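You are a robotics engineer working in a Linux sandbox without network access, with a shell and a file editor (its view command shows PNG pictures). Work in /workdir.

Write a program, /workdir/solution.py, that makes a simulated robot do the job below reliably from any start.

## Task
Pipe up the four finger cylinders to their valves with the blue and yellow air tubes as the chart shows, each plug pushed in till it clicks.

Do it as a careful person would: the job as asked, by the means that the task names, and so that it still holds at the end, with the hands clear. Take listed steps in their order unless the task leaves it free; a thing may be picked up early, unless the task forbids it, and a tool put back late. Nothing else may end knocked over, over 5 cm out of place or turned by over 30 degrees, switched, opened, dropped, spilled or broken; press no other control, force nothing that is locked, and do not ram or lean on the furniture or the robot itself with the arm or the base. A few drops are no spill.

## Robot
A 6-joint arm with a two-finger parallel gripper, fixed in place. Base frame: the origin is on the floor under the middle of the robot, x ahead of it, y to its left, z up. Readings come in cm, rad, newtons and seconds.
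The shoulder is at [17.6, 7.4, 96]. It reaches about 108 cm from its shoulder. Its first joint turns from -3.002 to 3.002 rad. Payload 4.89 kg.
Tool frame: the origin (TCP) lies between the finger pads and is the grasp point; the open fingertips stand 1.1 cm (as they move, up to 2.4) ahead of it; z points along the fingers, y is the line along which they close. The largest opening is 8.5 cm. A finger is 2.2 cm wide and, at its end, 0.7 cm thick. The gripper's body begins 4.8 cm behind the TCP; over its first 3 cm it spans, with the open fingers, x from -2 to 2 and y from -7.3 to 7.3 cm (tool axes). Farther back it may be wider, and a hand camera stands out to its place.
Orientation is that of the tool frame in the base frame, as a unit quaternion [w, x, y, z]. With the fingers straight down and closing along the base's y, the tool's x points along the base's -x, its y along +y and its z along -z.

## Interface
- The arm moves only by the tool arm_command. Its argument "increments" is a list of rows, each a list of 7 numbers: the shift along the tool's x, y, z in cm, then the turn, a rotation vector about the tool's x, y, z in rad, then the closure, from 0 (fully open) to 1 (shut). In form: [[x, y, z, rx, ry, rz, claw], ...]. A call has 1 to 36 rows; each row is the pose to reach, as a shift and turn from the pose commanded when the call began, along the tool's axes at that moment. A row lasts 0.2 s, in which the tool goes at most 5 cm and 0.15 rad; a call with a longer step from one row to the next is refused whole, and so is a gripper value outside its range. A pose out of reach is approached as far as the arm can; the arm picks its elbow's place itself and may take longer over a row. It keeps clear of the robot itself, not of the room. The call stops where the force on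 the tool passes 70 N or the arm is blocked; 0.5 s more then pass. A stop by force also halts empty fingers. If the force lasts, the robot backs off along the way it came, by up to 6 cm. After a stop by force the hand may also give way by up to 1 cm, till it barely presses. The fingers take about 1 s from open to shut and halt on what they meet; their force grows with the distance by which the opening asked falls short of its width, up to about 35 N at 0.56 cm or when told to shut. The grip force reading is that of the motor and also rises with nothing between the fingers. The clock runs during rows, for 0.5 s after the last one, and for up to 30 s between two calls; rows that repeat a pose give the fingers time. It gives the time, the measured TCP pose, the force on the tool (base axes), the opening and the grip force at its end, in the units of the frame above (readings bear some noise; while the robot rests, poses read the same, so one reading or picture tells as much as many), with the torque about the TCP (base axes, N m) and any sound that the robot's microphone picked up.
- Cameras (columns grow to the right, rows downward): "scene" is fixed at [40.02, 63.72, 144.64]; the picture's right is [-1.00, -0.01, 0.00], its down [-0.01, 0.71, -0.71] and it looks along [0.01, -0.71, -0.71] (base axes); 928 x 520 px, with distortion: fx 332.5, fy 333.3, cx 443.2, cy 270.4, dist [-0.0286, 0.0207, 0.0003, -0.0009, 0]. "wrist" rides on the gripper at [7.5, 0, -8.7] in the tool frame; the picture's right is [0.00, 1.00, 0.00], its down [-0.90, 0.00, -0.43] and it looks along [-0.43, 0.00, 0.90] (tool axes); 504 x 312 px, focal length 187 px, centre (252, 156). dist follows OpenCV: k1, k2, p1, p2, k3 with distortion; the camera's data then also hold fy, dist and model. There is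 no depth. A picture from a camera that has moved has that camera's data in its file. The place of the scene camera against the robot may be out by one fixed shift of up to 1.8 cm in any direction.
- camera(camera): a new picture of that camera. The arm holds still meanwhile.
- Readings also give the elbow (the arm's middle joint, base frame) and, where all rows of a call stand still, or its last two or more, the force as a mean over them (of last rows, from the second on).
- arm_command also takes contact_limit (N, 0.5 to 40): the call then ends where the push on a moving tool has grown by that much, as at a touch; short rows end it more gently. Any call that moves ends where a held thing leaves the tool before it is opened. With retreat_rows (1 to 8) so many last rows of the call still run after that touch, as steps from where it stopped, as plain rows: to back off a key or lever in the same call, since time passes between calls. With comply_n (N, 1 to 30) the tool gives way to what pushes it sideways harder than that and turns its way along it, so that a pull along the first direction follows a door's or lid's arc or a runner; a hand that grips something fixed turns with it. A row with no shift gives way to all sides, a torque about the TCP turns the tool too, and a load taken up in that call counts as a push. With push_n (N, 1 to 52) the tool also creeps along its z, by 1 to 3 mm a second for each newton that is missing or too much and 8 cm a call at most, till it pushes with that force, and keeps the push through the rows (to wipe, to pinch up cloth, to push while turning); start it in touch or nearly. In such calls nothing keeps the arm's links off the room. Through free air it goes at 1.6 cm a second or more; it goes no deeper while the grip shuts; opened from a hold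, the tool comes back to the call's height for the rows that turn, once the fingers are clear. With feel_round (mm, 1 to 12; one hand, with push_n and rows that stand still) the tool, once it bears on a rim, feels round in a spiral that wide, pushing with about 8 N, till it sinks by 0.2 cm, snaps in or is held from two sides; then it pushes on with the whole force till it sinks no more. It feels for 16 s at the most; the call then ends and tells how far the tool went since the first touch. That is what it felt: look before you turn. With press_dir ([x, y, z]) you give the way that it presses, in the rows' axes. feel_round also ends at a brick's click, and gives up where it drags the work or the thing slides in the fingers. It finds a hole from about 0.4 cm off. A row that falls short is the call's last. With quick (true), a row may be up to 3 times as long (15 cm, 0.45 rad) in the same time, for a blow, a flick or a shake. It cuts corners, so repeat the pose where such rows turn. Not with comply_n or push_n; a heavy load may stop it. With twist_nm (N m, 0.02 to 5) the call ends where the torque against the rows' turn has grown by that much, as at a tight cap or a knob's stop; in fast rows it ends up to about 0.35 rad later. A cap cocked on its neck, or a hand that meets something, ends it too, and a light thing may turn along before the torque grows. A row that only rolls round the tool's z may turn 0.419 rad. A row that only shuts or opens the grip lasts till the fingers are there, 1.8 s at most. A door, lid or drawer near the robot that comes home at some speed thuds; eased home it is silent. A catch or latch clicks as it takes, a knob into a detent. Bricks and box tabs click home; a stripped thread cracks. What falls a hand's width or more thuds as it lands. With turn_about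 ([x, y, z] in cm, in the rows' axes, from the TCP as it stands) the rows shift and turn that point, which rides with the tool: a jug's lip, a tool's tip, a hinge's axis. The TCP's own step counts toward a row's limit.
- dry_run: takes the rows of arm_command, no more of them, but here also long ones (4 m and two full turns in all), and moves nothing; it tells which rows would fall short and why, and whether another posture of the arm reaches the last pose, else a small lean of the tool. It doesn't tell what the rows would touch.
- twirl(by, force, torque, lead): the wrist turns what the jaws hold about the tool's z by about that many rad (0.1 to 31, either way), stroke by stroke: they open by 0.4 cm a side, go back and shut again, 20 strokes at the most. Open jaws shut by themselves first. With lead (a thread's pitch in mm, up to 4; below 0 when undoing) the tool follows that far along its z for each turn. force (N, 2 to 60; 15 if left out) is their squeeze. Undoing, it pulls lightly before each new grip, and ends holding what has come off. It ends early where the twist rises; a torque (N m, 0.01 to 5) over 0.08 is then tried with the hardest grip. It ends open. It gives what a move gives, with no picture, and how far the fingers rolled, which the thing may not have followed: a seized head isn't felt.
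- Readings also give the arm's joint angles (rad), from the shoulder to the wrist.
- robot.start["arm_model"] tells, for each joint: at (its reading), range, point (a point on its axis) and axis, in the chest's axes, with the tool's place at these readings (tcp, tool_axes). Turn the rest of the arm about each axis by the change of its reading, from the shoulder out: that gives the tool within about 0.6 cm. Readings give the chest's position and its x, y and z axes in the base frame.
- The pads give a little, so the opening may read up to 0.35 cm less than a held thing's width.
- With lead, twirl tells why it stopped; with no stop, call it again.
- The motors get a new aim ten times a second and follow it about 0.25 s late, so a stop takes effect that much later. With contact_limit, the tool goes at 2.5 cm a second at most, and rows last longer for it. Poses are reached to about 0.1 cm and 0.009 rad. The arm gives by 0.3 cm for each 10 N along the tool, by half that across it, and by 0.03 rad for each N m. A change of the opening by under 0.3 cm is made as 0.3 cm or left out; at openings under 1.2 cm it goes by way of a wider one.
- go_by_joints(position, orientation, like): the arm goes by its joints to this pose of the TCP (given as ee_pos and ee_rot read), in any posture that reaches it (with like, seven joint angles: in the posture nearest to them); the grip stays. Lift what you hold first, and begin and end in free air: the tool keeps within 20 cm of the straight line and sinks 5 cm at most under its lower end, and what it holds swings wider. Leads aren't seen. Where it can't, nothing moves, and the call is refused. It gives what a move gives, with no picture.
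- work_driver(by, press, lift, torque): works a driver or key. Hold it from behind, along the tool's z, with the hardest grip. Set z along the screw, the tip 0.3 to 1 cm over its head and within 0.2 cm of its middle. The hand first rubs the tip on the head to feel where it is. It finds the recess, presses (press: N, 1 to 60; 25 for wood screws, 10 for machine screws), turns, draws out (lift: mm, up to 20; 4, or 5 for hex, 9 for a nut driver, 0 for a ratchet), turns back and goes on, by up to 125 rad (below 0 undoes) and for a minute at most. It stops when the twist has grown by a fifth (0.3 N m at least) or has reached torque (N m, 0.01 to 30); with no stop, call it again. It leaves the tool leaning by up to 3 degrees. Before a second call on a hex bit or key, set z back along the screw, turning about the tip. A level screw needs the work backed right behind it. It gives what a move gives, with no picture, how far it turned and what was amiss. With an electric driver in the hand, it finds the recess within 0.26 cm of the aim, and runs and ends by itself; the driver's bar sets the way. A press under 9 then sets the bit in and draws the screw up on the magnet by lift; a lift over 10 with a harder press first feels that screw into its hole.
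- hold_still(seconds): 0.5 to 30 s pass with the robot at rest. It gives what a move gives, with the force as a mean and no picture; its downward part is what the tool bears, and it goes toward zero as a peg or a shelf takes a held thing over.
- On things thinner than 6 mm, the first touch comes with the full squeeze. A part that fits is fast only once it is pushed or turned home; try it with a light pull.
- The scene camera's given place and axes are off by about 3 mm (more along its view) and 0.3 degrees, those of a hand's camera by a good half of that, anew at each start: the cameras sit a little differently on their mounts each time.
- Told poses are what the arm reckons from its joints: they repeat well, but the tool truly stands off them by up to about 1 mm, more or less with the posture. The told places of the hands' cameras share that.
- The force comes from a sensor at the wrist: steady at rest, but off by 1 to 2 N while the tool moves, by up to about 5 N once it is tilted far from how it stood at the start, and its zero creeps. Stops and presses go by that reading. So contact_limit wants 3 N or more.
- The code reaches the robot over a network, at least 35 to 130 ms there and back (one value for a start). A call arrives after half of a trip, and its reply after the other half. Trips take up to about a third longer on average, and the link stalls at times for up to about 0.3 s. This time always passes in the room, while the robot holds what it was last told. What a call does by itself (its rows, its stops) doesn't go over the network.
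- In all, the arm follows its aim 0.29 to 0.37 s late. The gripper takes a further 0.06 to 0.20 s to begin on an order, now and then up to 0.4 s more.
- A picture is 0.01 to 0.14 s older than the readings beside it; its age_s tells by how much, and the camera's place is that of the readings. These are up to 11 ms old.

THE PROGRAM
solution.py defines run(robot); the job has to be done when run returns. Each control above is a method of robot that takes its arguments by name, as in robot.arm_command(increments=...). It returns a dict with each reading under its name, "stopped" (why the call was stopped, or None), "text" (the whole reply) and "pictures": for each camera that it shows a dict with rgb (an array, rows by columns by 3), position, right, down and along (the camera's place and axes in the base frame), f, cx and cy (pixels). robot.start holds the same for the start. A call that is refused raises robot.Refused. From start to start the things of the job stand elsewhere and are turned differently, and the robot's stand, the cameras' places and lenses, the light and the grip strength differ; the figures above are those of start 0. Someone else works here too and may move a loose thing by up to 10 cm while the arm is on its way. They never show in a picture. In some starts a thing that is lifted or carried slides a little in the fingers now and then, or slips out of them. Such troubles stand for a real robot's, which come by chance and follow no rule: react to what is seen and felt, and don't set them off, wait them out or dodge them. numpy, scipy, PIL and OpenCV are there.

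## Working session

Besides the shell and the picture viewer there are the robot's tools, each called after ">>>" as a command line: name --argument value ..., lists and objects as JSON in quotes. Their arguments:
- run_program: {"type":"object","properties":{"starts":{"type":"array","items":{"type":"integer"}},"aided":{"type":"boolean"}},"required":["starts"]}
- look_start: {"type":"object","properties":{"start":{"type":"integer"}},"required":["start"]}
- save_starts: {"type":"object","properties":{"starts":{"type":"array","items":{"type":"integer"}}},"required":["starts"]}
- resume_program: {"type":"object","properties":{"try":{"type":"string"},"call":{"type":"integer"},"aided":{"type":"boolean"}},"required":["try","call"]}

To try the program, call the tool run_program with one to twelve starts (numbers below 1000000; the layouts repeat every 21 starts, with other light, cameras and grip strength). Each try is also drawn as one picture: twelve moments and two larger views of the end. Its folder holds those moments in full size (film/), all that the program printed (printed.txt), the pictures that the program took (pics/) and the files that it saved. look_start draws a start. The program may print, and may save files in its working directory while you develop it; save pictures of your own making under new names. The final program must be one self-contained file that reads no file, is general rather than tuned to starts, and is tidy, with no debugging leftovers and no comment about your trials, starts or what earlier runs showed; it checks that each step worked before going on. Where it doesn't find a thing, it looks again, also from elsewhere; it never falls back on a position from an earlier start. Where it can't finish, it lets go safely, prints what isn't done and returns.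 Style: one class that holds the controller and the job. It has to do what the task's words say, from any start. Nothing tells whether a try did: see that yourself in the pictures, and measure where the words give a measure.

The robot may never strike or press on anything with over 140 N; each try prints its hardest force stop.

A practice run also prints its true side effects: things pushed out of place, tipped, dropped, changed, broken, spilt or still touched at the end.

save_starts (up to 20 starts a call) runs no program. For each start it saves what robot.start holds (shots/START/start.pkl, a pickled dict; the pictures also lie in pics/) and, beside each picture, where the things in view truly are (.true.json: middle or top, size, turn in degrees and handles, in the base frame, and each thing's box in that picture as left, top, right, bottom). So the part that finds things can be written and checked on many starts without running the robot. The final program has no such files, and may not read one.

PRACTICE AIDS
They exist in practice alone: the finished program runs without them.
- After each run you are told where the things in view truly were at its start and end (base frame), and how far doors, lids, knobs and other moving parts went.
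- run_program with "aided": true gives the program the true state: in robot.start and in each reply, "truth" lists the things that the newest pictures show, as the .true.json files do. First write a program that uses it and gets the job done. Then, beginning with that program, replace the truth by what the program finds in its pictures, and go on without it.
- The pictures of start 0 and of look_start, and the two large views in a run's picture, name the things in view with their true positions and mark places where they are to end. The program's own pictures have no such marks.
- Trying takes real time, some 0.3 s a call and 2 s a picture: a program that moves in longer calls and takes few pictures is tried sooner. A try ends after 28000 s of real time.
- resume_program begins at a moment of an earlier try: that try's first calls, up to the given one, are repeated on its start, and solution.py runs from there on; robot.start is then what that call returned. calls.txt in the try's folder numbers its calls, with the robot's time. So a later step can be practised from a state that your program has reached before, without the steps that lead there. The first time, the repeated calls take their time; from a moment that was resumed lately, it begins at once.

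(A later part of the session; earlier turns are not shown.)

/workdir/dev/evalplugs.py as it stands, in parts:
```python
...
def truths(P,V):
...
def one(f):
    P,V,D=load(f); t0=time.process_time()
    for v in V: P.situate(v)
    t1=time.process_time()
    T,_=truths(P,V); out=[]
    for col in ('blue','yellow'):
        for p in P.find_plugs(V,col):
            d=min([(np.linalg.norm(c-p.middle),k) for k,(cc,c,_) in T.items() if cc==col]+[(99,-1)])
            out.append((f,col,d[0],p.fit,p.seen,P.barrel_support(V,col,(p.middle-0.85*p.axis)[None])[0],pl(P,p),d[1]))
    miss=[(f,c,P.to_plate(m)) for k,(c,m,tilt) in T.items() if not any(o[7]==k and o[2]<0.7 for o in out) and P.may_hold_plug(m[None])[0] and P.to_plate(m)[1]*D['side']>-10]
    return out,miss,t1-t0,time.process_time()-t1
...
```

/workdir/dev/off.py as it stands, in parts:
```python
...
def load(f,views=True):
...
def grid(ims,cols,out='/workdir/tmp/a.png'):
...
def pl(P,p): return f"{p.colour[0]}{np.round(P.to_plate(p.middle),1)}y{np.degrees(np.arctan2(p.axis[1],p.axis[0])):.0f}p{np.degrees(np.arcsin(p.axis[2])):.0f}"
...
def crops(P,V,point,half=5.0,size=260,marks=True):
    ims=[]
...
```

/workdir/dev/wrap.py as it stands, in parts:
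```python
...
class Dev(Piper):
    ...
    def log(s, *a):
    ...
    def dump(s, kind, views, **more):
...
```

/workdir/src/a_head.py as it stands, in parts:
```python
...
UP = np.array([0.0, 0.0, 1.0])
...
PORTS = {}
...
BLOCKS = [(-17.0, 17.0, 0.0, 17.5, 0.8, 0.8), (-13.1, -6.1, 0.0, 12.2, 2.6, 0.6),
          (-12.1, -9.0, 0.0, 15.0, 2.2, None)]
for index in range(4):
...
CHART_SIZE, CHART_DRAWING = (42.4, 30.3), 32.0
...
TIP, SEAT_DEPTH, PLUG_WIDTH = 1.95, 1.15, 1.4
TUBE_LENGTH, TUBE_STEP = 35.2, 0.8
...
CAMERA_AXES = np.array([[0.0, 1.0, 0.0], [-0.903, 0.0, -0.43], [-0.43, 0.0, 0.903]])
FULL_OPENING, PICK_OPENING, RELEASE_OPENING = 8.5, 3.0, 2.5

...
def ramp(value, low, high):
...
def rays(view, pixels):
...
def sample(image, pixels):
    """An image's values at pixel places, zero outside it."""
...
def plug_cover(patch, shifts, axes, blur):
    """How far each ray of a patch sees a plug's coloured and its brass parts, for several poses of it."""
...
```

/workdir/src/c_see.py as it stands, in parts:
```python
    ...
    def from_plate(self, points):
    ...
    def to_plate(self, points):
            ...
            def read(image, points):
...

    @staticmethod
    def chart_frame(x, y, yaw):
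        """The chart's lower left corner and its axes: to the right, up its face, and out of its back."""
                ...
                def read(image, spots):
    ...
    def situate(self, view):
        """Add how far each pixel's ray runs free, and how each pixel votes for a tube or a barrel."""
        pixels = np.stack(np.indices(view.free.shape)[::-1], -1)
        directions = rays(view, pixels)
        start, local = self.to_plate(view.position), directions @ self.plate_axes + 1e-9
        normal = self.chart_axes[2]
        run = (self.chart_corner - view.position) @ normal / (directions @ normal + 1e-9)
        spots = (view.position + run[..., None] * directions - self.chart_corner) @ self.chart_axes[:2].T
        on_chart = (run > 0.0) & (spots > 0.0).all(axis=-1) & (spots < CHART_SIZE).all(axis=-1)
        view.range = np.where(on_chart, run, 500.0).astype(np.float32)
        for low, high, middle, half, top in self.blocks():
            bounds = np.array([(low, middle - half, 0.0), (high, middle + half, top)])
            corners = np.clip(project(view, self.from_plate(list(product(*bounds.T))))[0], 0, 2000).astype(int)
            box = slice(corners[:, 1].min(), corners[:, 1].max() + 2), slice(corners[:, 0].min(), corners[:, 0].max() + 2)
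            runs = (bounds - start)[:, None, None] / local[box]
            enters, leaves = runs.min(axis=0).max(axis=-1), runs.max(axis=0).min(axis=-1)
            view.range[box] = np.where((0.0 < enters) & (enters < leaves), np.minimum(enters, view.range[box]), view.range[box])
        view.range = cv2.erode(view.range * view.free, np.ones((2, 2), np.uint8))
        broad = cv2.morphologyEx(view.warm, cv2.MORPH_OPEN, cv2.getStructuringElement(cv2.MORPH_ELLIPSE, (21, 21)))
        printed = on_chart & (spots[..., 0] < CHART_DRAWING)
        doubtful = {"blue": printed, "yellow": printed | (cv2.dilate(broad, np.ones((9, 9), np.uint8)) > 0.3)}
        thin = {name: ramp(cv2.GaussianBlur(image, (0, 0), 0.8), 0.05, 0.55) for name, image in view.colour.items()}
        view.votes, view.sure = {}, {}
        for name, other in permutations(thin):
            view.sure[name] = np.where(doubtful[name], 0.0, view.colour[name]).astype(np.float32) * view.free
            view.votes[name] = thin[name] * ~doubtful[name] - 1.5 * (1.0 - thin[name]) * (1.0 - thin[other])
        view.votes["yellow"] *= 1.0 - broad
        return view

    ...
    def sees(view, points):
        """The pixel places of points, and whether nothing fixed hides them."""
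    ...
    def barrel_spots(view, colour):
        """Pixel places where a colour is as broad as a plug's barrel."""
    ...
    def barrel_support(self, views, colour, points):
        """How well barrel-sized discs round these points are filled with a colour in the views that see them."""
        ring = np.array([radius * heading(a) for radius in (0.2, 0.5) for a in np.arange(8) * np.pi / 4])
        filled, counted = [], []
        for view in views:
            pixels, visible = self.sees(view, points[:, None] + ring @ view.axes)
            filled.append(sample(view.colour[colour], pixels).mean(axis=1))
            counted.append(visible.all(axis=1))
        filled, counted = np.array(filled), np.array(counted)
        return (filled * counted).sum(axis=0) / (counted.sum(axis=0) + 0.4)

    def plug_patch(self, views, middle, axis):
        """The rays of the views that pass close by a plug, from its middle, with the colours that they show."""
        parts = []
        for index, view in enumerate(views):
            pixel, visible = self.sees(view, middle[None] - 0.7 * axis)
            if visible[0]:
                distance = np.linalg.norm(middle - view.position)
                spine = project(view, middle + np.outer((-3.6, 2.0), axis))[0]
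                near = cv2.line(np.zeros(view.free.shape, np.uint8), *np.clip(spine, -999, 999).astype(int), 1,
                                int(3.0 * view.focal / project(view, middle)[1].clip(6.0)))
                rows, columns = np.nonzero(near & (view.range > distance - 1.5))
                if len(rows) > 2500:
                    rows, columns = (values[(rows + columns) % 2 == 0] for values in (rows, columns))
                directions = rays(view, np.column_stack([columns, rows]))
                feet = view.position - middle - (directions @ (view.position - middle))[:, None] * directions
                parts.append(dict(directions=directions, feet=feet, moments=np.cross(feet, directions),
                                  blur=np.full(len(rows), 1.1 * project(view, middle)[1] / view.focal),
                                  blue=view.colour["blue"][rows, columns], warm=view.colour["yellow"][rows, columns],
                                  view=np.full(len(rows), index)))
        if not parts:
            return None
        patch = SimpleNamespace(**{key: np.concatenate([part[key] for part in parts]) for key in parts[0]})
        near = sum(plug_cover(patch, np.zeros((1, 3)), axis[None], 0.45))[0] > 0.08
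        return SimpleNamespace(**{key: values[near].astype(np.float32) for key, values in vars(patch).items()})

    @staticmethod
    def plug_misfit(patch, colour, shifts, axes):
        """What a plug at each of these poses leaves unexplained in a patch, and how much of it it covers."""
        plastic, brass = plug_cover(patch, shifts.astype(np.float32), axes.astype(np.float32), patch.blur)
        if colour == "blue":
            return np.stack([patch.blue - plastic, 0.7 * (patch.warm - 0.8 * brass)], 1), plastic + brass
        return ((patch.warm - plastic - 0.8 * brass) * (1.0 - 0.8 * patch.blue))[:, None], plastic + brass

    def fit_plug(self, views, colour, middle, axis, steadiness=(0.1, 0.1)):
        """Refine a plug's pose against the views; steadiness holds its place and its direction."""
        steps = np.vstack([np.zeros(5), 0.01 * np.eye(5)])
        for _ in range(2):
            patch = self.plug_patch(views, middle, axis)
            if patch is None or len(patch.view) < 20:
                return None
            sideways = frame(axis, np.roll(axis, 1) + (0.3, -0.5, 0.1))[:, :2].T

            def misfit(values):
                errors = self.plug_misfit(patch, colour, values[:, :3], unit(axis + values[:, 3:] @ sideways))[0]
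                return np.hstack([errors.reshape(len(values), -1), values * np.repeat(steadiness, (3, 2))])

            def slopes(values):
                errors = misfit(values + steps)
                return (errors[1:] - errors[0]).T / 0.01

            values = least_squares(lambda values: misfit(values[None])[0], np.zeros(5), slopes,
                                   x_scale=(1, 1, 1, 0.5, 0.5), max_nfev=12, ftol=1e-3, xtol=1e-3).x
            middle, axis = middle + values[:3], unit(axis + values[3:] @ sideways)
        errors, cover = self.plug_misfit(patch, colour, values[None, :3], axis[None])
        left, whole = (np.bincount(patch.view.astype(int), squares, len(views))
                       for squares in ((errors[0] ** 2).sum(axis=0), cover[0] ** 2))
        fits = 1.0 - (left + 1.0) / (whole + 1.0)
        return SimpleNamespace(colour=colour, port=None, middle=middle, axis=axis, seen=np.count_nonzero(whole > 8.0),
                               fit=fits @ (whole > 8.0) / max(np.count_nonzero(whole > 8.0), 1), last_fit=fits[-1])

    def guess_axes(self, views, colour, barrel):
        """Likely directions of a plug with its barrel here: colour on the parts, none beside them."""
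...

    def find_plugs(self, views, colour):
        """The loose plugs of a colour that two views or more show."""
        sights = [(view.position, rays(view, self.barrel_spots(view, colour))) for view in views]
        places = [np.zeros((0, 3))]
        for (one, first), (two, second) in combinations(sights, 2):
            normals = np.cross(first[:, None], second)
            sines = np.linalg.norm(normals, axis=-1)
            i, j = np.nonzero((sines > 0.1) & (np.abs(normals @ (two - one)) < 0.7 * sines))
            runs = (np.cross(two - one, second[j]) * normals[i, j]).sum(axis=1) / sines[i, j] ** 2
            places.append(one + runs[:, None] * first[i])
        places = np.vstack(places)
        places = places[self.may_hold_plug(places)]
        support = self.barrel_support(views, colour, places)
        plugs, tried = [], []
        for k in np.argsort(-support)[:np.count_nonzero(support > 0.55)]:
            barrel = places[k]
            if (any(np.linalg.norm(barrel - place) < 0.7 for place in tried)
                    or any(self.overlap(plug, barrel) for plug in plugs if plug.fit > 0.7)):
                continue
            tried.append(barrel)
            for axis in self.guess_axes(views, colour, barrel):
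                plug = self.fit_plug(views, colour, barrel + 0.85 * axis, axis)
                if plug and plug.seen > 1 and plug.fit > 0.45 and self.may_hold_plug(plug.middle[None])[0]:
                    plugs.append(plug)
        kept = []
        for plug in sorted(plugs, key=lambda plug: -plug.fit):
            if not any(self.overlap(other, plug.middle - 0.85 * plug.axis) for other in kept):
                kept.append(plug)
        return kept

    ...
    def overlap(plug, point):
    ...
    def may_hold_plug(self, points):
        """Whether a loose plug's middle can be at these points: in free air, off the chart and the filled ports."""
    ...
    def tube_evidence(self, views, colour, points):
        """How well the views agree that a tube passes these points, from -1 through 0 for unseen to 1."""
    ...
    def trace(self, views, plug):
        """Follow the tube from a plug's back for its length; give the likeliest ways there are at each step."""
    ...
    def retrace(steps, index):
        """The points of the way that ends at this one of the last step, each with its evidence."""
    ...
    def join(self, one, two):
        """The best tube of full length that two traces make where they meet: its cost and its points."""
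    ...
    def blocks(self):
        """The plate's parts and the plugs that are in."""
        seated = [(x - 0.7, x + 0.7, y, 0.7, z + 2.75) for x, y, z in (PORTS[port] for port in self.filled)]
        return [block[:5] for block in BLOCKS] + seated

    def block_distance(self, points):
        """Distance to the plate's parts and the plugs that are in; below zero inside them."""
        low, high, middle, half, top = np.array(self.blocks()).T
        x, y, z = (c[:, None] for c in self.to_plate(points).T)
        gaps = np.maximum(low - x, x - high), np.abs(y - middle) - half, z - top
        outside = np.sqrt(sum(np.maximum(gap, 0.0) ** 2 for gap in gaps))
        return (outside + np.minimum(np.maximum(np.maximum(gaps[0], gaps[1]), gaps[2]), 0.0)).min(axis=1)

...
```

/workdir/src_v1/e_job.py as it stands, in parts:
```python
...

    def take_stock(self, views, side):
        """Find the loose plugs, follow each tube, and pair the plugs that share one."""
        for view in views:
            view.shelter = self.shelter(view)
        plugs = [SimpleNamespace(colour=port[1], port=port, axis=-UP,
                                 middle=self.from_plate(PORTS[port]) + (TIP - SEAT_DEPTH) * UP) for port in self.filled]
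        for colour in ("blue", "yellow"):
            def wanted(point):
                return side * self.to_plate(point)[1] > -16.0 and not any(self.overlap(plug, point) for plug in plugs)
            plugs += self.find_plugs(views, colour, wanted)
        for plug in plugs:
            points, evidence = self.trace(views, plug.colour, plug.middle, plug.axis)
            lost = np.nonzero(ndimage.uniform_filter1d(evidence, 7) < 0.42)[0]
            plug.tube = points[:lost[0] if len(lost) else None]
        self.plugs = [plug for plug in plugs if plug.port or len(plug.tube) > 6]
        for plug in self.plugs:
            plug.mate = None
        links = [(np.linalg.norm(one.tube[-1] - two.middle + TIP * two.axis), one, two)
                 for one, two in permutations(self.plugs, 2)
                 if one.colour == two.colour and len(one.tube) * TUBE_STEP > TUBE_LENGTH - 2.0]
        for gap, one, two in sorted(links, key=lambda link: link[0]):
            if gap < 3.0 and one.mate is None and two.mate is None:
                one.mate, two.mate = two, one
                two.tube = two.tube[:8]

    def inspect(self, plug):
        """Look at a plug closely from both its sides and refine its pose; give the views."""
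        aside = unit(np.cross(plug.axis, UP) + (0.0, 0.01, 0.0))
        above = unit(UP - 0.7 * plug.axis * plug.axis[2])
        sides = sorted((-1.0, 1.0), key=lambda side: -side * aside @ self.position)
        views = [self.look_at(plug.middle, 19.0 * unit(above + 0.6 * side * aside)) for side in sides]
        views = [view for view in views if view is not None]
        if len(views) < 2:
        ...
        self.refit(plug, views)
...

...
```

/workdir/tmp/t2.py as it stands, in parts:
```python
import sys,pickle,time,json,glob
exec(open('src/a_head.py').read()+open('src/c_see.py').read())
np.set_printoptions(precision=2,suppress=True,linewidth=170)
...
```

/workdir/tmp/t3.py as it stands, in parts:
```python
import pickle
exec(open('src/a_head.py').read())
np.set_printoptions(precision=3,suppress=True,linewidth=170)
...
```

View /workdir/tmp/a.png

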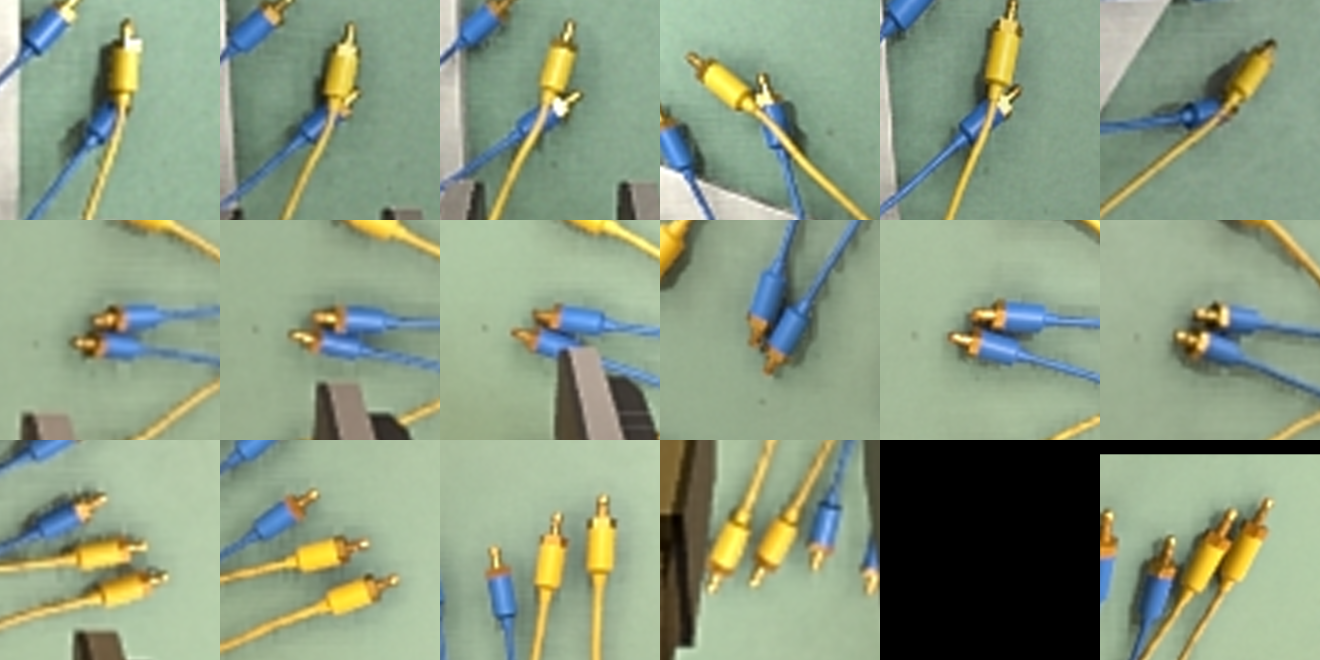

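```bash
cd /workdir; python3 - <<'E'
s=open('src/c_see.py').read()
def rep(a,b):
    global s
    assert s.count(a)==1,(s.count(a),a)
    s=s.replace(a,b)
rep('''        for low, high, middle, half, top in self.blocks():
            bounds''','''        lookalike = on_chart & (spots[..., 0] < CHART_DRAWING)
        for low, high, middle, half, top, shade in self.blocks():
            bounds''')
rep('''            view.range[box] = np.where((0.0 < enters) & (enters < leaves), np.minimum(enters, view.range[box]), view.range[box])
''','''            hit = (0.0 < enters) & (enters < np.minimum(leaves, view.range[box]))
            view.range[box][hit], lookalike[box][hit] = enters[hit], shade is None
''')
rep('''        printed = on_chart & (spots[..., 0] < CHART_DRAWING)
        doubtful = {"blue": printed, "yellow": printed | (cv2.dilate(broad, np.ones((9, 9), np.uint8)) > 0.3)}
''','''        doubtful = {"blue": lookalike, "yellow": lookalike | (cv2.dilate(broad, np.ones((9, 9), np.uint8)) > 0.3)}
''')
rep('''        seated = [(x - 0.7, x + 0.7, y, 0.7, z + 2.75) for x, y, z in (PORTS[port] for port in self.filled)]
        return [block[:5] for block in BLOCKS] + seated
''','''        return BLOCKS + [(x - 0.7, x + 0.7, y, 0.7, z + 2.75, None) for x, y, z in map(PORTS.get, self.filled)]
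''')
rep("low, high, middle, half, top = np.array(self.blocks()).T","low, high, middle, half, top = np.array([block[:5] for block in self.blocks()]).T")
rep('''            filled.append(sample(view.colour[colour], pixels).mean(axis=1))
            counted.append(visible.all(axis=1))
''','''            filled.append(sample(view.colour[colour], pixels).mean(axis=1))
            counted.append(visible.all(axis=1) & (np.linalg.norm(points - view.position, axis=1) < SIGHT))
''')
rep('''    def plug_patch(self, views, middle, axis):
        """The rays of the views that pass close by a plug, from its middle, with the colours that they show."""
''','''    def plug_patch(self, views, middle, axis, others):
        """The rays that pass close by a plug but miss the others, from its middle, with the colours that they show."""
''')
rep('''            if visible[0]:
                distance = np.linalg.norm(middle - view.position)
''','''            distance = np.linalg.norm(middle - view.position)
            if visible[0] and distance < SIGHT:
''')
rep("pixel, visible = self.sees(view, middle[None] - 0.7 * axis)","visible = self.sees(view, middle[None] - 0.7 * axis)[1]")
rep('''axis[None], 0.45))[0] > 0.08
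''','''axis[None], 0.45))[0] > 0.08
        for other in others:
            if np.linalg.norm(other.middle - middle) < 7.0:
                near &= sum(plug_cover(patch, other.middle[None] - middle, other.axis[None], patch.blur))[0] < 0.15
''')
rep('''            return np.stack([patch.blue - plastic, 0.7 * (patch.warm - 0.8 * brass)], 1), plastic + brass
''','''            warmth = patch.warm - 0.8 * brass
            errors = (patch.blue - plastic) * (1.0 - 0.5 * patch.warm), 0.7 * warmth - 0.35 * np.maximum(warmth, 0.0)
            return np.stack(errors, 1), plastic + brass
''')
rep("(1.0 - 0.8 * patch.blue))[:, None]","(1.0 - 0.5 * patch.blue))[:, None]")
rep("def fit_plug(self, views, colour, middle, axis, steadiness=(0.1, 0.1)):","def fit_plug(self, views, colour, middle, axis, others=(), steadiness=(0.1, 0.1)):")
rep("patch = self.plug_patch(views, middle, axis)","patch = self.plug_patch(views, middle, axis, others)")
a=s.index('    def find_plugs'); b=s.index('    @staticmethod\n    def overlap')
s=s[:a]+'''    def plug_at(self, views, colour, barrel, axes, others):
        """The best plug that the views show with its barrel near here, starting from these directions, or None."""
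        plugs = [self.fit_plug(views, colour, barrel + 0.85 * axis, axis, others) for axis in axes]
        plugs = [plug for plug in plugs if plug and plug.seen > 1 and plug.fit > 0.5]
        for plug in plugs:
            barrel = plug.middle - 0.85 * plug.axis
            behind = plug.middle - np.outer((2.3, 2.9, 3.5), plug.axis)
            plug.support = self.barrel_support(views, colour, barrel[None])[0]
            plug.score = plug.fit + 0.5 * plug.support + 0.15 * self.tube_evidence(views, colour, behind).mean()
            if not self.may_hold_plug(plug.middle[None])[0] or any(self.overlap(other, barrel) for other in others):
                plug.support = 0.0
        return max((plug for plug in plugs if plug.support > 0.5), key=lambda plug: plug.score, default=None)

    def barrel_places(self, views, colour):
        """Points where two views agree on a barrel and the others don't object, with how well they all agree."""
        sights = [(view.position, rays(view, self.barrel_spots(view, colour))) for view in views]
        places = [np.zeros((0, 3))]
        for (one, first), (two, second) in combinations(sights, 2):
            normals = np.cross(first[:, None], second)
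            sines = np.linalg.norm(normals, axis=-1)
            i, j = np.nonzero((sines > 0.1) & (np.abs(normals @ (two - one)) < 0.7 * sines))
            runs = (np.cross(two - one, second[j]) * normals[i, j]).sum(axis=1) / sines[i, j] ** 2
            places.append(one + runs[:, None] * first[i])
        places = np.vstack(places)
        places = places[self.may_hold_plug(places)]
        return [(support, colour, place) for support, place in zip(self.barrel_support(views, colour, places), places)
                if support > 0.55]

    def find_plugs(self, views):
        """The loose plugs that two views or more show."""
        plugs, tried = [], []
        places = self.barrel_places(views, "blue") + self.barrel_places(views, "yellow")
        for _, colour, barrel in sorted(places, key=lambda place: -place[0]):
            if all(np.linalg.norm(barrel - place) > 0.7 for place in tried) and not any(self.overlap(p, barrel) for p in plugs):
                tried.append(barrel)
                plugs += filter(None, [self.plug_at(views, colour, barrel, self.guess_axes(views, colour, barrel), plugs)])
        for k, plug in enumerate(plugs):
            others = plugs[:k] + plugs[k + 1:]
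            if any(np.linalg.norm(other.middle - plug.middle) < 4.0 for other in others):
                barrel = plug.middle - 0.85 * plug.axis
                plugs[k] = self.plug_at(views, plug.colour, barrel, (plug.axis, -plug.axis), others) or plug
        return plugs

'''+s[b:]
open('src/c_see.py','w').write(s)
s=open('src/a_head.py').read()
rep("FULL_OPENING, PICK","SIGHT = 52.0  # Farther off, a plug shows too small to be measured.\nFULL_OPENING, PICK")
rep("(-12.1, -9.0, 0.0, 15.0, 2.2, None)]","(-12.1, -9.0, 13.6, 1.4, 2.4, None), (-12.1, -9.0, -13.9, 1.7, 2.4, None)]")
open('src/a_head.py','w').write(s)
s=open('dev/evalplugs.py').read()
rep('''    for col in ('blue','yellow'):
        for p in P.find_plugs(V,col):
''','''    if 1:
        for p in P.find_plugs(V):
            col=p.colour
''')
open('dev/evalplugs.py','w').write(s)
E
export OMP_NUM_THREADS=1 OPENBLAS_NUM_THREADS=1; time python3 dev/evalplugs.py 'runs/010_*/*stock*' 1; python3 tmp/l.py | head -36
```

```text
time 0.22102031055445573 2.263062336316832
TP 391
   err [0.01 0.02 0.04 0.08 0.11 0.16 0.23 0.33]
   fit [0.61 0.72 0.8  0.83 0.85 0.86 0.88 0.92]
   seen [2. 3. 4. 5. 5. 6. 6. 6.]
   support [0.57 0.66 0.87 0.91 0.92 0.93 0.94 0.94]
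FP 361
   err [ 1.59  3.12  4.2   9.97 16.16 27.46 44.08 49.88]
   fit [0.5  0.5  0.51 0.54 0.6  0.8  0.86 0.89]
   seen [2. 2. 2. 4. 4. 5. 6. 6.]
   support [0.5  0.5  0.52 0.6  0.69 0.88 0.93 0.94]
miss ('runs/010_start14/d_0244_stock.pkl', 'yellow', array([-5.95, 23.65,  0.83]))
miss ('runs/010_start14/d_0256_stock.pkl', 'yellow', array([-5.95, 23.65,  0.83]))
miss ('runs/010_start14/d_0302_stock.pkl', 'yellow', array([-5.95, 23.65,  0.83]))
340 228
[0.5  0.5  0.51 0.52 0.55 0.59 0.67 0.75 0.83]
[2. 2. 2. 4. 4. 5. 6. 6. 6.]
[0.5  0.5  0.51 0.57 0.62 0.68 0.79 0.82 0.91]
start3/d_0235 b[  7.8 -14.6   8.9]y83p8 0.83 2 0.61
start14/d_0164 y[ 9.7 18.3  1.8]y54p-25 0.8 4 0.91
start2/d_0326 y[  0.7 -13.4   9.4]y93p4 0.76 2 0.82
start7/d_0069 b[  6.7 -12.1  10. ]y67p-8 0.75 2 0.71
start2/d_0396 y[ 6.3 54.1 12.8]y-91p13 0.71 2 0.66
start9/d_0091 y[10.7 24.6  0.8]y-74p6 0.7 4 0.71
start7/d_0241 y[10.  -7.2  8.8]y25p-61 0.7 2 0.81
start2/d_0463 y[  6.5 -38.9   1. ]y73p25 0.69 3 0.59
start2/d_0542 y[  6.5 -38.9   0.7]y73p17 0.69 4 0.53
start3/d_0025 y[ 1.2 41.9  0.8]y-126p28 0.68 3 0.79
start3/d_0061 y[ 1.2 41.9  0.5]y-132p11 0.68 3 0.75
start3/d_0088 y[ 1.3 42.   0.5]y-128p26 0.67 3 0.77
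start2/d_0542 y[ 9.4  9.2 10.4]y69p19 0.67 2 0.52
start11/d_0278 y[14.8 11.9  6.8]y25p-37 0.67 3 0.72
start7/d_0109 b[-0.4  5.1  6.3]y-30p21 0.65 4 0.79
start9/d_0288 y[-12.9 -11.8  10.9]y93p20 0.65 2 0.72
start2/d_0430 y[  6.4 -39.    1.2]y91p45 0.65 5 0.57
start14/d_0198 y[1.4 6.8 9.3]y147p58 0.64 4 0.52
start9/d_0262 y[11.1 10.1 10.4]y-169p37 0.64 2 0.68
start9/d_0300 y[0.8 5.5 7.4]y176p82 0.64 3 0.71
start11/d_0290 y[-4.4  9.7 12.5]y161p41 0.63 3 0.63
start14/d_0292 y[12.8 12.8  7.4]y-144p65 0.63 3 0.76
start2/d_0507 y[  6.4 -38.9   1.1]y91p44 0.63 5 0.57
start2/d_0302 y[ 9.7 11.2 11.4]y-47p-17 0.63 4 0.61
start3/d_0121 y[ 1.4 41.6  0.9]y-105p41 0.63 3 0.79
start9/d_0081 y[-9.2 29.9  0.6]y-97p4 0.63 6 0.81
start9/d_0059 y[-8.9 29.6  1.6]y-92p73 0.62 4 0.81
start9/d_0274 y[11.1 10.7 10.7]y176p46 0.62 4 0.67
start2/d_0359 y[ 7.3  4.6 13.6]y67p12 0.62 4 0.7
start14/d_0302 y[0.5 7.8 8.4]y120p-61 0.62 5 0.62
start2/d_0542 y[ 7.6 -3.7 13.6]y-53p25 0.62 3 0.72
start2/d_0575 y[  6.5 -38.9   1. ]y72p24 0.62 5 0.52
real	2m14.089s
user	4m21.436s
sys	0m2.221s
```

```bash
cd /workdir; python3 - <<'E'
s=open('src/e_job.py').read()
a=s.index('    def take_stock'); b=s.index('    def inspect')
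s=s[:a]+'''    def take_stock(self, views):
        """Find the loose plugs, follow each tube, and pair the plugs that share one."""
        plugs = [SimpleNamespace(colour=port[1], port=port, axis=-UP, fit=1.0,
                                 middle=self.from_plate(PORTS[port]) + (TIP - SEAT_DEPTH) * UP) for port in self.filled]
        plugs += self.find_plugs(views)
        for plug in plugs:
            plug.steps, plug.mate = self.trace(views, plug), None
            plug.tube = self.retrace(plug.steps, plug.steps[-1].costs.argmin())
            lost = np.nonzero(ndimage.uniform_filter1d(plug.tube[:, 3], 5) < 0.3)[0]
            plug.tube = plug.tube[:max(lost[0], 2) if len(lost) else None, :3]
        links = [(*self.join(one.steps, two.steps), one, two) for one, two in combinations(plugs, 2) if self.may_pair(one, two)]
        self.links = links
        for cost, path, one, two in sorted(links, key=lambda link: link[0] - 30.0 * (link[2].fit + link[3].fit)):
            if cost < 30.0 and one.mate is None and two.mate is None:
                one.mate, two.mate, one.cost, two.cost = two, one, cost, cost
                one.tube, two.tube = path[:len(path) // 2 + 1, :3], path[:len(path) // 2:-1, :3]
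        self.plugs = [plug for plug in plugs if plug.mate or (plug.fit > 0.7 and (plug.port or plug.seen > 2))]

    def may_pair(self, one, two):
        """Whether two plugs can be on one tube, by their colour, their distance and the ports that they are in."""
        partners = [self.partner[plug.port] for plug in (one, two) if plug.port]
        if len(partners) == 2:
            return partners[0] == two.port
        return (one.colour == two.colour and not any(port in self.filled for port in partners)
                and np.linalg.norm(one.middle - two.middle) < TUBE_LENGTH + 2.0)

'''+s[b:]
open('src/e_job.py','w').write(s)
s=open('dev/off.py').read()
s=s.replace("    V=[]\n","    P.partner={}\n    for c in ('blue','yellow'):\n        for a,b in ('1B','2A','3D','4C'): P.partner[a,c]=(b,c); P.partner[b,c]=(a,c)\n    V=[]\n")
open('dev/off.py','w').write(s)
E
cat > dev/evalpairs.py <<'E'
import sys; sys.path.insert(0,'/workdir/dev')
from off import *
from evalplugs import truths
from multiprocessing import Pool
def one(f):
    P,V,D=load(f); t0=time.process_time()
    for v in V: P.situate(v)
    P.take_stock(V); T,pairs=truths(P,V)
    def k(p): 
        d=min([(np.linalg.norm(c-p.middle),k) for k,(cc,c,_) in T.items() if cc==p.colour]+[(99,-1)]); return d[1] if d[0]<0.7 else None
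    L=[]
    for cost,path,a,b in P.links:
        ka,kb=k(a),k(b); known={x for q in pairs for x in q}
        lab='T' if frozenset((ka,kb)) in pairs else 'F' if (ka in known or kb in known) else '?'
        L.append((lab,cost,a.mate is b,bool(a.port),bool(b.port),a.fit,b.fit,a.port or pl(P,a),b.port or pl(P,b)))
    S=[p for p in P.plugs if p.port and P.partner[p.port] not in P.filled]
    return f,L,[(p.port,p.mate and pl(P,p.mate),sorted(round(l[0]) for l in P.links if l[2] is p)[:3]) for p in S],[pl(P,p)+f' {p.fit:.2f}' for p in P.plugs if not p.port and not p.mate],time.process_time()-t0
if __name__=='__main__':
    F=sorted(glob.glob(sys.argv[1]))[::int(sys.argv[2])]
    R=Pool(2).map(one,F); pickle.dump(R,open('/workdir/tmp/ev2.pkl','wb'))
    print('time',np.mean([r[4] for r in R]))
    L=[l for r in R for l in r[1]]
    for lab in 'TF':
        for n,name in ((0,'loose'),(1,'half'),(2,'done')):
            c=[l[1] for l in L if l[0]==lab and l[3]+l[4]==n]
            if c: print(lab,name,len(c),np.percentile(c,[0,1,5,25,50,75,95,99,100]))
    for r in R:
        for l in r[1]:
            if l[0]=='F' and l[2]: print('WRONG',r[0],l)
        if any(s[1] is None or s[2][0]>20 for s in r[2]): print(r[0][9:-10],r[2],r[3])
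E
export OMP_NUM_THREADS=1 OPENBLAS_NUM_THREADS=1; time python3 dev/evalpairs.py 'runs/010_*/*stock*' 1
```

```text
time 3.911274889346534
T loose 170 [ 3.1   3.18  3.46  4.74  8.14 15.13 25.46 27.94 28.88]
T half 50 [ 4.76  5.38  6.52  9.38 12.26 31.58 44.41 76.12 95.52]
T done 99 [ 7.45  7.93  9.12 10.81 14.8  23.28 42.37 46.76 50.05]
F loose 532 [ 10.46  12.51  14.89  32.45  46.44  57.03  78.24  94.92 126.47]
F half 189 [ 14.66  15.29  18.5   39.94  52.79  62.08 116.11 161.82 205.13]
start11/d_0236 [(('A', 'yellow'), 'y[-1.1 19.8  0.6]y150p-2', [30])] []
start11/d_0248 [(('A', 'yellow'), None, [32])] ['y[-1.1 19.8  0.6]y150p-2 0.85']
start11/d_0264 [(('A', 'yellow'), None, [36, 89])] ['y[-1.1 19.8  0.6]y150p-3 0.84']
start11/d_0278 [(('A', 'yellow'), None, [40, 46])] ['y[-1.  19.8  0.8]y150p-1 0.85']
start11/d_0290 [(('A', 'yellow'), None, [32, 36, 39])] ['y[-1.  19.7  0.7]y150p-1 0.85']
start11/d_0302 [(('A', 'yellow'), None, [41, 55])] ['y[-1.1 19.8  0.7]y150p-3 0.86']
start11/d_0314 [(('A', 'yellow'), None, [33, 42, 52])] ['y[-1.  19.7  0.7]y150p-2 0.84']
start11/d_0326 [(('A', 'yellow'), None, [96, 205])] ['y[-1.  19.8  0.7]y150p-1 0.85']
start11/d_0360 [(('A', 'yellow'), None, [56]), (('A', 'blue'), 'b[ 5.1 18.3  1.3]y127p-36', [14])] ['y[-1.  19.7  0.7]y150p-1 0.85']
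start11/d_0397 [(('A', 'yellow'), None, [])] []
start11/d_0431 [(('A', 'yellow'), None, [80, 115]), (('4', 'yellow'), 'y[-10.7 -21.4   0.7]y-131p-24', [13, 23, 40])] []
start11/d_0441 [(('A', 'yellow'), None, [79, 91, 120]), (('4', 'yellow'), 'y[-10.6 -21.4   0.8]y-134p-23', [25, 46, 59])] []
start14/d_0128 [(('1', 'yellow'), None, [32, 52, 58])] []
start14/d_0140 [(('1', 'yellow'), 'y[-2.7  9.3 12.3]y-162p36', [23, 32, 60])] ['y[ 9.7 18.2  1.4]y54p-39 0.88']
start14/d_0152 [(('1', 'yellow'), 'y[ 9.7 18.2  1.4]y54p-40', [21, 57, 58])] []
start14/d_0244 [(('A', 'yellow'), None, [135, 154])] ['y[-4.5 23.3  1.4]y-11p24 0.86']
start14/d_0256 [(('A', 'yellow'), None, [45, 55, 59])] ['y[-4.5 23.3  1.5]y-12p23 0.84']
start14/d_0302 [(('A', 'yellow'), None, [70, 88, 94])] ['y[-4.4 23.3  1.3]y-11p20 0.83']
start2/d_0611 [(('D', 'yellow'), 'y[  9.9 -19.2   0.8]y-131p-19', [29, 32, 58])] []
start2/d_0621 [(('D', 'yellow'), None, [35, 64, 65])] ['y[  9.9 -19.2   0.8]y-130p-23 0.75']
start3/d_0182 [(('1', 'yellow'), 'y[17.6 19.1  0.8]y13p-9', [22, 38, 43])] []
start3/d_0209 [(('1', 'yellow'), 'y[17.5 19.1  0.8]y14p-5', [22, 41, 42])] []
start3/d_0221 [(('1', 'yellow'), 'y[17.6 19.   0.7]y13p-7', [26, 33, 35])] []
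start3/d_0235 [(('1', 'yellow'), 'y[17.4 19.   0.8]y17p0', [23, 37, 43])] []
start3/d_0249 [(('1', 'yellow'), 'y[17.5 19.   0.8]y13p-6', [26, 33, 40])] []
start3/d_0274 [(('1', 'yellow'), 'y[17.6 19.1  0.8]y14p-6', [21, 32, 37])] []
start9/d_0228 [(('A', 'yellow'), None, [37, 43, 54])] ['y[ 0.  19.8  0.7]y155p-2 0.85']
start9/d_0240 [(('A', 'yellow'), 'y[ 0.  19.7  0.7]y154p-2', [27, 29, 38])] []
start9/d_0250 [(('A', 'yellow'), None, [44, 51, 75])] ['y[ 0.  19.7  0.7]y154p-4 0.79']
start9/d_0262 [(('A', 'yellow'), None, [33, 37, 46])] ['y[ 0.  19.7  0.7]y155p-4 0.83']
start9/d_0274 [(('A', 'yellow'), None, [35, 36, 41])] ['y[-0.  19.7  0.7]y154p-3 0.84']
start9/d_0288 [(('A', 'yellow'), None, [45, 46, 52])] ['y[ 0.  19.7  0.8]y155p-2 0.82']
start9/d_0300 [(('A', 'yellow'), None, [33, 34, 39])] ['y[ 0.  19.7  0.7]y154p-5 0.79']
real	3m29.941s
user	6m46.179s
sys	0m1.899s
```

```bash
cd /workdir; python3 - <<'E'
import sys; sys.path.insert(0,'dev')
from off import *
R=pickle.load(open('tmp/ev2.pkl','rb'))
L=sorted([(l[1],r[0][9:-10],l) for r in R for l in r[1] if l[0]=='F'],key=lambda x:x[0])
for x in L[:60:4]: print(round(x[0]),x[1],x[2][7:],np.round(x[2][5:7],2))
P,V,D=load('runs/010_start11/d_0264_stock.pkl')
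for v in V: P.situate(v)
P.take_stock(V)
l=min([l for l in P.links if l[2].port==('A','yellow')],key=lambda l:l[0])
print(np.column_stack([P.to_plate(l[1][:,:3]),l[1][:,3]])[::2].round(1).tolist())
l[2].tube=l[1][:,:3]; P.plugs=[l[2]]
c=P.from_plate([12,14,5])
a=crops(P,V,c,16,330,False)+crops(P,V,c,16,330)
for v in V: v.rgb=np.repeat(((v.votes['yellow']+1.5)*100*(v.range>0))[...,None],3,2)
a+=crops(P,V,c,16,330,False)
grid([a[i+j] for i in range(6) for j in (0,6,12)][:12],3)
E
```

```text
10 start9/d_0069 ('b[ 0.7 25.6  0.5]y-68p-10', 'b[ 1.3 26.2  5.7]y-120p73') [0.88 0.54]
12 start2/d_0359 ('b[ 0.2 23.1  0.6]y-87p-5', 'b[ 0.2 27.1  0.3]y-84p-2') [0.84 0.58]
13 start14/d_0268 ('b[-2.9 23.1  0.6]y125p-27', 'b[-0.4 20.   2.1]y124p-22') [0.82 0.54]
13 start2/d_0132 ('b[ 0.2 23.   0.6]y-87p-6', 'b[-0.8 40.3  0.5]y-154p20') [0.84 0.54]
13 start9/d_0069 ('b[ 3.6 25.1  0.6]y-80p-4', 'b[-0.4 29.1  0.5]y-74p4') [0.73 0.58]
14 start7/d_0059 ('b[ 4.3 21.5  0.7]y-91p-5', 'b[ 0.4 26.   0.3]y-90p-2') [0.81 0.6 ]
15 start7/d_0208 (('1', 'yellow'), 'y[-4.5 17.9  2.5]y-47p24') [1.   0.54]
15 start7/d_0025 ('b[-13.2  24.2   0.6]y-74p-5', 'b[-18.4  26.7   0.3]y-74p-1') [0.8  0.58]
16 start9/d_0091 ('y[-10.   23.8   0.8]y-96p7', 'y[-9.  31.4  0.7]y82p1') [0.82 0.55]
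16 start2/d_0061 ('b[-15.9  21.2   0.7]y146p-13', 'b[-12.4  18.8   1.4]y142p-16') [0.84 0.56]
17 start9/d_0069 ('b[-12.8  19.2   1.1]y127p-14', 'b[-2.2  8.8  9.7]y14p-21') [0.88 0.52]
17 start14/d_0140 ('b[-2.2 23.3  0.7]y130p-16', 'b[ 0.8 19.7  1.7]y127p-27') [0.84 0.51]
18 start3/d_0088 ('y[-10.6  29.6   0.5]y-118p-1', 'y[ 8.6 25.9  0.6]y-63p-19') [0.89 0.77]
18 start2/d_0302 ('y[-5.7 18.3  1.2]y148p-41', 'y[ 9.7 11.2 11.4]y-47p-17') [0.86 0.63]
18 start7/d_0096 (('1', 'blue'), 'b[-0.6  5.4  7.4]y-20p51') [1.  0.6]
[[8.0, 12.6, 9.7, 1.0], [7.8, 12.5, 11.3, 0.7], [8.5, 11.6, 12.4, 0.8], [8.7, 11.1, 12.5, 0.8], [9.9, 10.8, 11.5, 0.7], [11.0, 10.6, 10.3, 0.4], [12.1, 10.8, 9.2, 0.8], [13.2, 11.1, 8.1, 0.9], [14.3, 11.6, 7.1, 0.5], [15.5, 12.1, 6.2, 0.5], [16.4, 12.5, 4.9, 0.6], [16.3, 13.3, 3.6, 0.2], [15.0, 13.8, 2.9, 0.2], [13.6, 13.7, 2.2, -0.3], [12.1, 13.8, 1.5, -0.3], [10.7, 14.0, 1.0, 0.1], [9.2, 14.7, 0.9, 0.3], [7.8, 15.5, 1.1, -0.4], [6.4, 16.3, 1.2, -0.7], [5.0, 17.0, 1.2, -0.3], [3.5, 17.6, 1.0, 0.0], [2.0, 18.0, 0.9, 1.0], [0.6, 18.8, 0.7, 1.0]]
```

View /workdir/tmp/a.png

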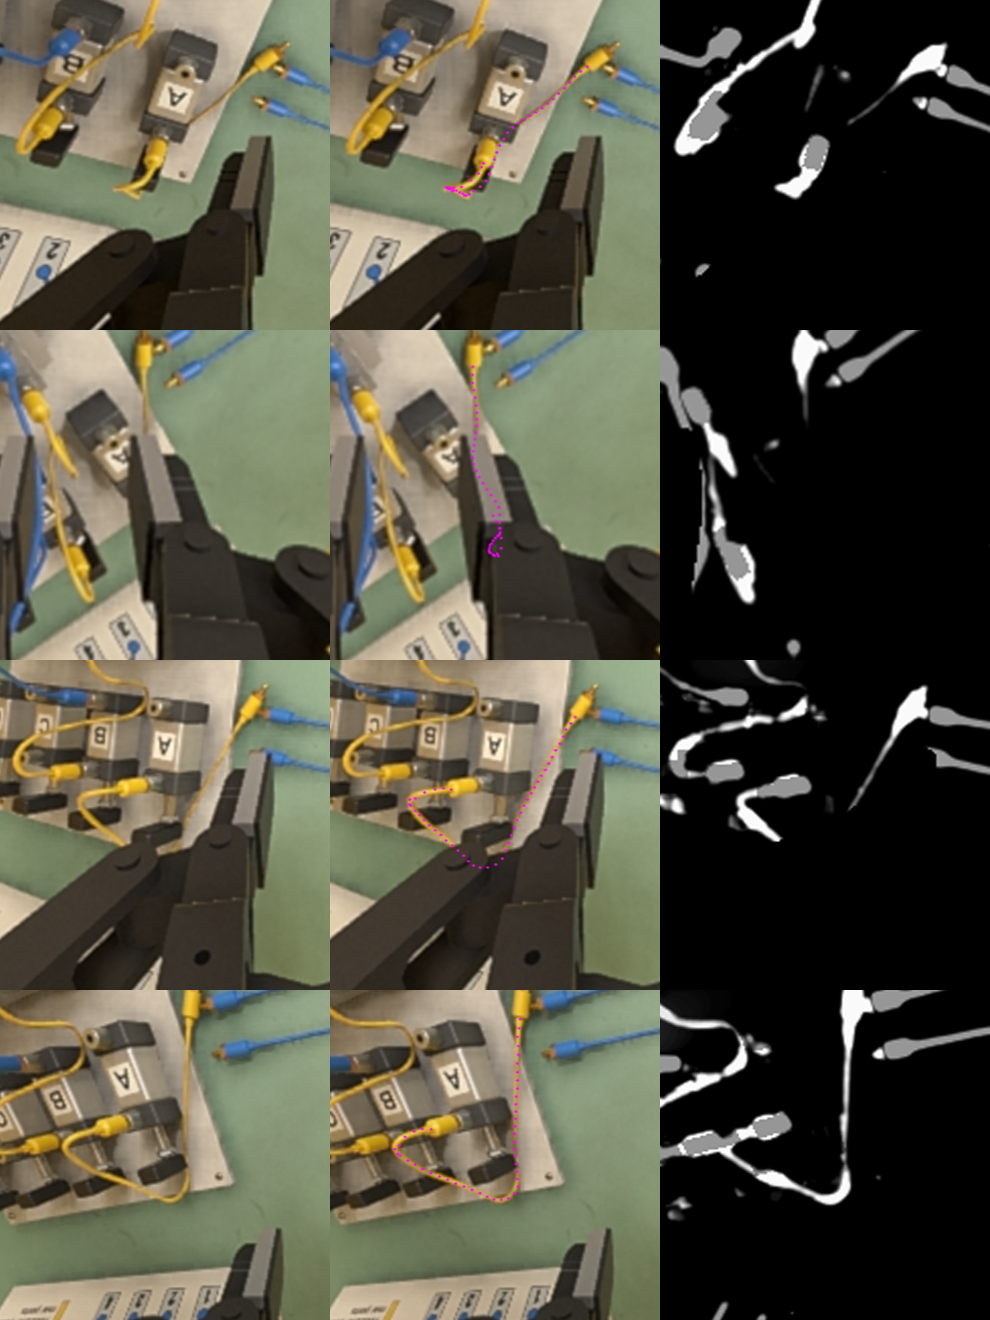

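```bash
cd /workdir; cat > tmp/r.py <<'E'
import sys; sys.path.insert(0,'dev')
from off import *
def ridge(v,col):
    r,g,b=cv2.GaussianBlur(v.rgb,(0,0),0.7).transpose(2,0,1)
    k=0.25*np.median(v.grey[v.free>0])+5
    o=np.log((0.7*r+0.3*g+k)/(b+k))*(1 if col=='yellow' else -1)
    if col=='blue': o=np.log((b+k)/(0.7*r+0.3*g+k))
    o=o.astype(np.float32)
    el=cv2.getStructuringElement(cv2.MORPH_ELLIPSE,(11,11))
    return o-cv2.morphologyEx(o,cv2.MORPH_OPEN,el),o
ims=[]
for f,port in (('runs/010_start11/d_0264_stock.pkl',('A','yellow')),('runs/010_start9/d_0262_stock.pkl',('A','yellow')),('runs/010_start3/d_0182_stock.pkl',('1','yellow')),('runs/010_start2/d_0611_stock.pkl',('D','yellow')),('runs/010_start14/d_0152_stock.pkl',('1','yellow')),('runs/010_start7/d_0208_stock.pkl',('1','yellow'))):
    P,V,D=load(f)
    for v in V: P.situate(v)
    P.take_stock(V)
    l=min([l for l in P.links if l[2].port==port and l[3].fit>.7],key=lambda l:l[0])
    on=[];bg=[];old=[]
    for v in V:
        t,o=ridge(v,'yellow'); px,vis=P.sees(v,l[1][:,:3]); on+=list(sample(t,px)[vis]); old+=list(sample(v.votes['yellow'],px)[vis]); bg+=list(t[(v.free>0)&(cv2.dilate(v.colour['yellow'],np.ones((7,7)))<0.3)][::50])
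    print(f[9:-10],np.percentile(on,[5,10,25,50,75]),np.percentile(bg,[50,75,90,97,99]),np.percentile(old,[5,10,25,50]))
    v=V[3]; c=l[1][:,:3].mean(0)
    ims+=crops(P,[v],c,18,330,False); t,o=ridge(v,'yellow'); tb,o=ridge(v,'blue')
    v.rgb=np.dstack([ramp(t,.05,.2)*255,ramp(t,.05,.2)*255,ramp(tb,.05,.2)*255]); ims+=crops(P,[v],c,18,330,False)
grid(ims,4)
E
python3 tmp/r.py
```

```text
start11/d_0264 [0.19 0.2  0.24 0.32 0.43] [0.   0.   0.01 0.03 0.08] [-0.87 -0.63 -0.12  0.62]
start9/d_0262 [0.2  0.22 0.27 0.31 0.44] [0.   0.   0.01 0.03 0.07] [-0.36 -0.06  0.28  0.9 ]
start3/d_0182 [0.1  0.15 0.29 0.37 0.51] [0.   0.   0.01 0.03 0.06] [-0.74 -0.52  0.04  0.89]
start2/d_0611 [0.24 0.31 0.36 0.45 0.53] [0.   0.01 0.01 0.03 0.06] [-0.08  0.    0.78  1.  ]
start14/d_0152 [0.01 0.12 0.33 0.46 0.57] [0.01 0.01 0.02 0.03 0.06] [-0.4  -0.06  0.17  0.98]
start7/d_0208 [0.26 0.29 0.36 0.43 0.52] [0.01 0.01 0.02 0.03 0.06] [0.   0.   0.88 1.  ]
```

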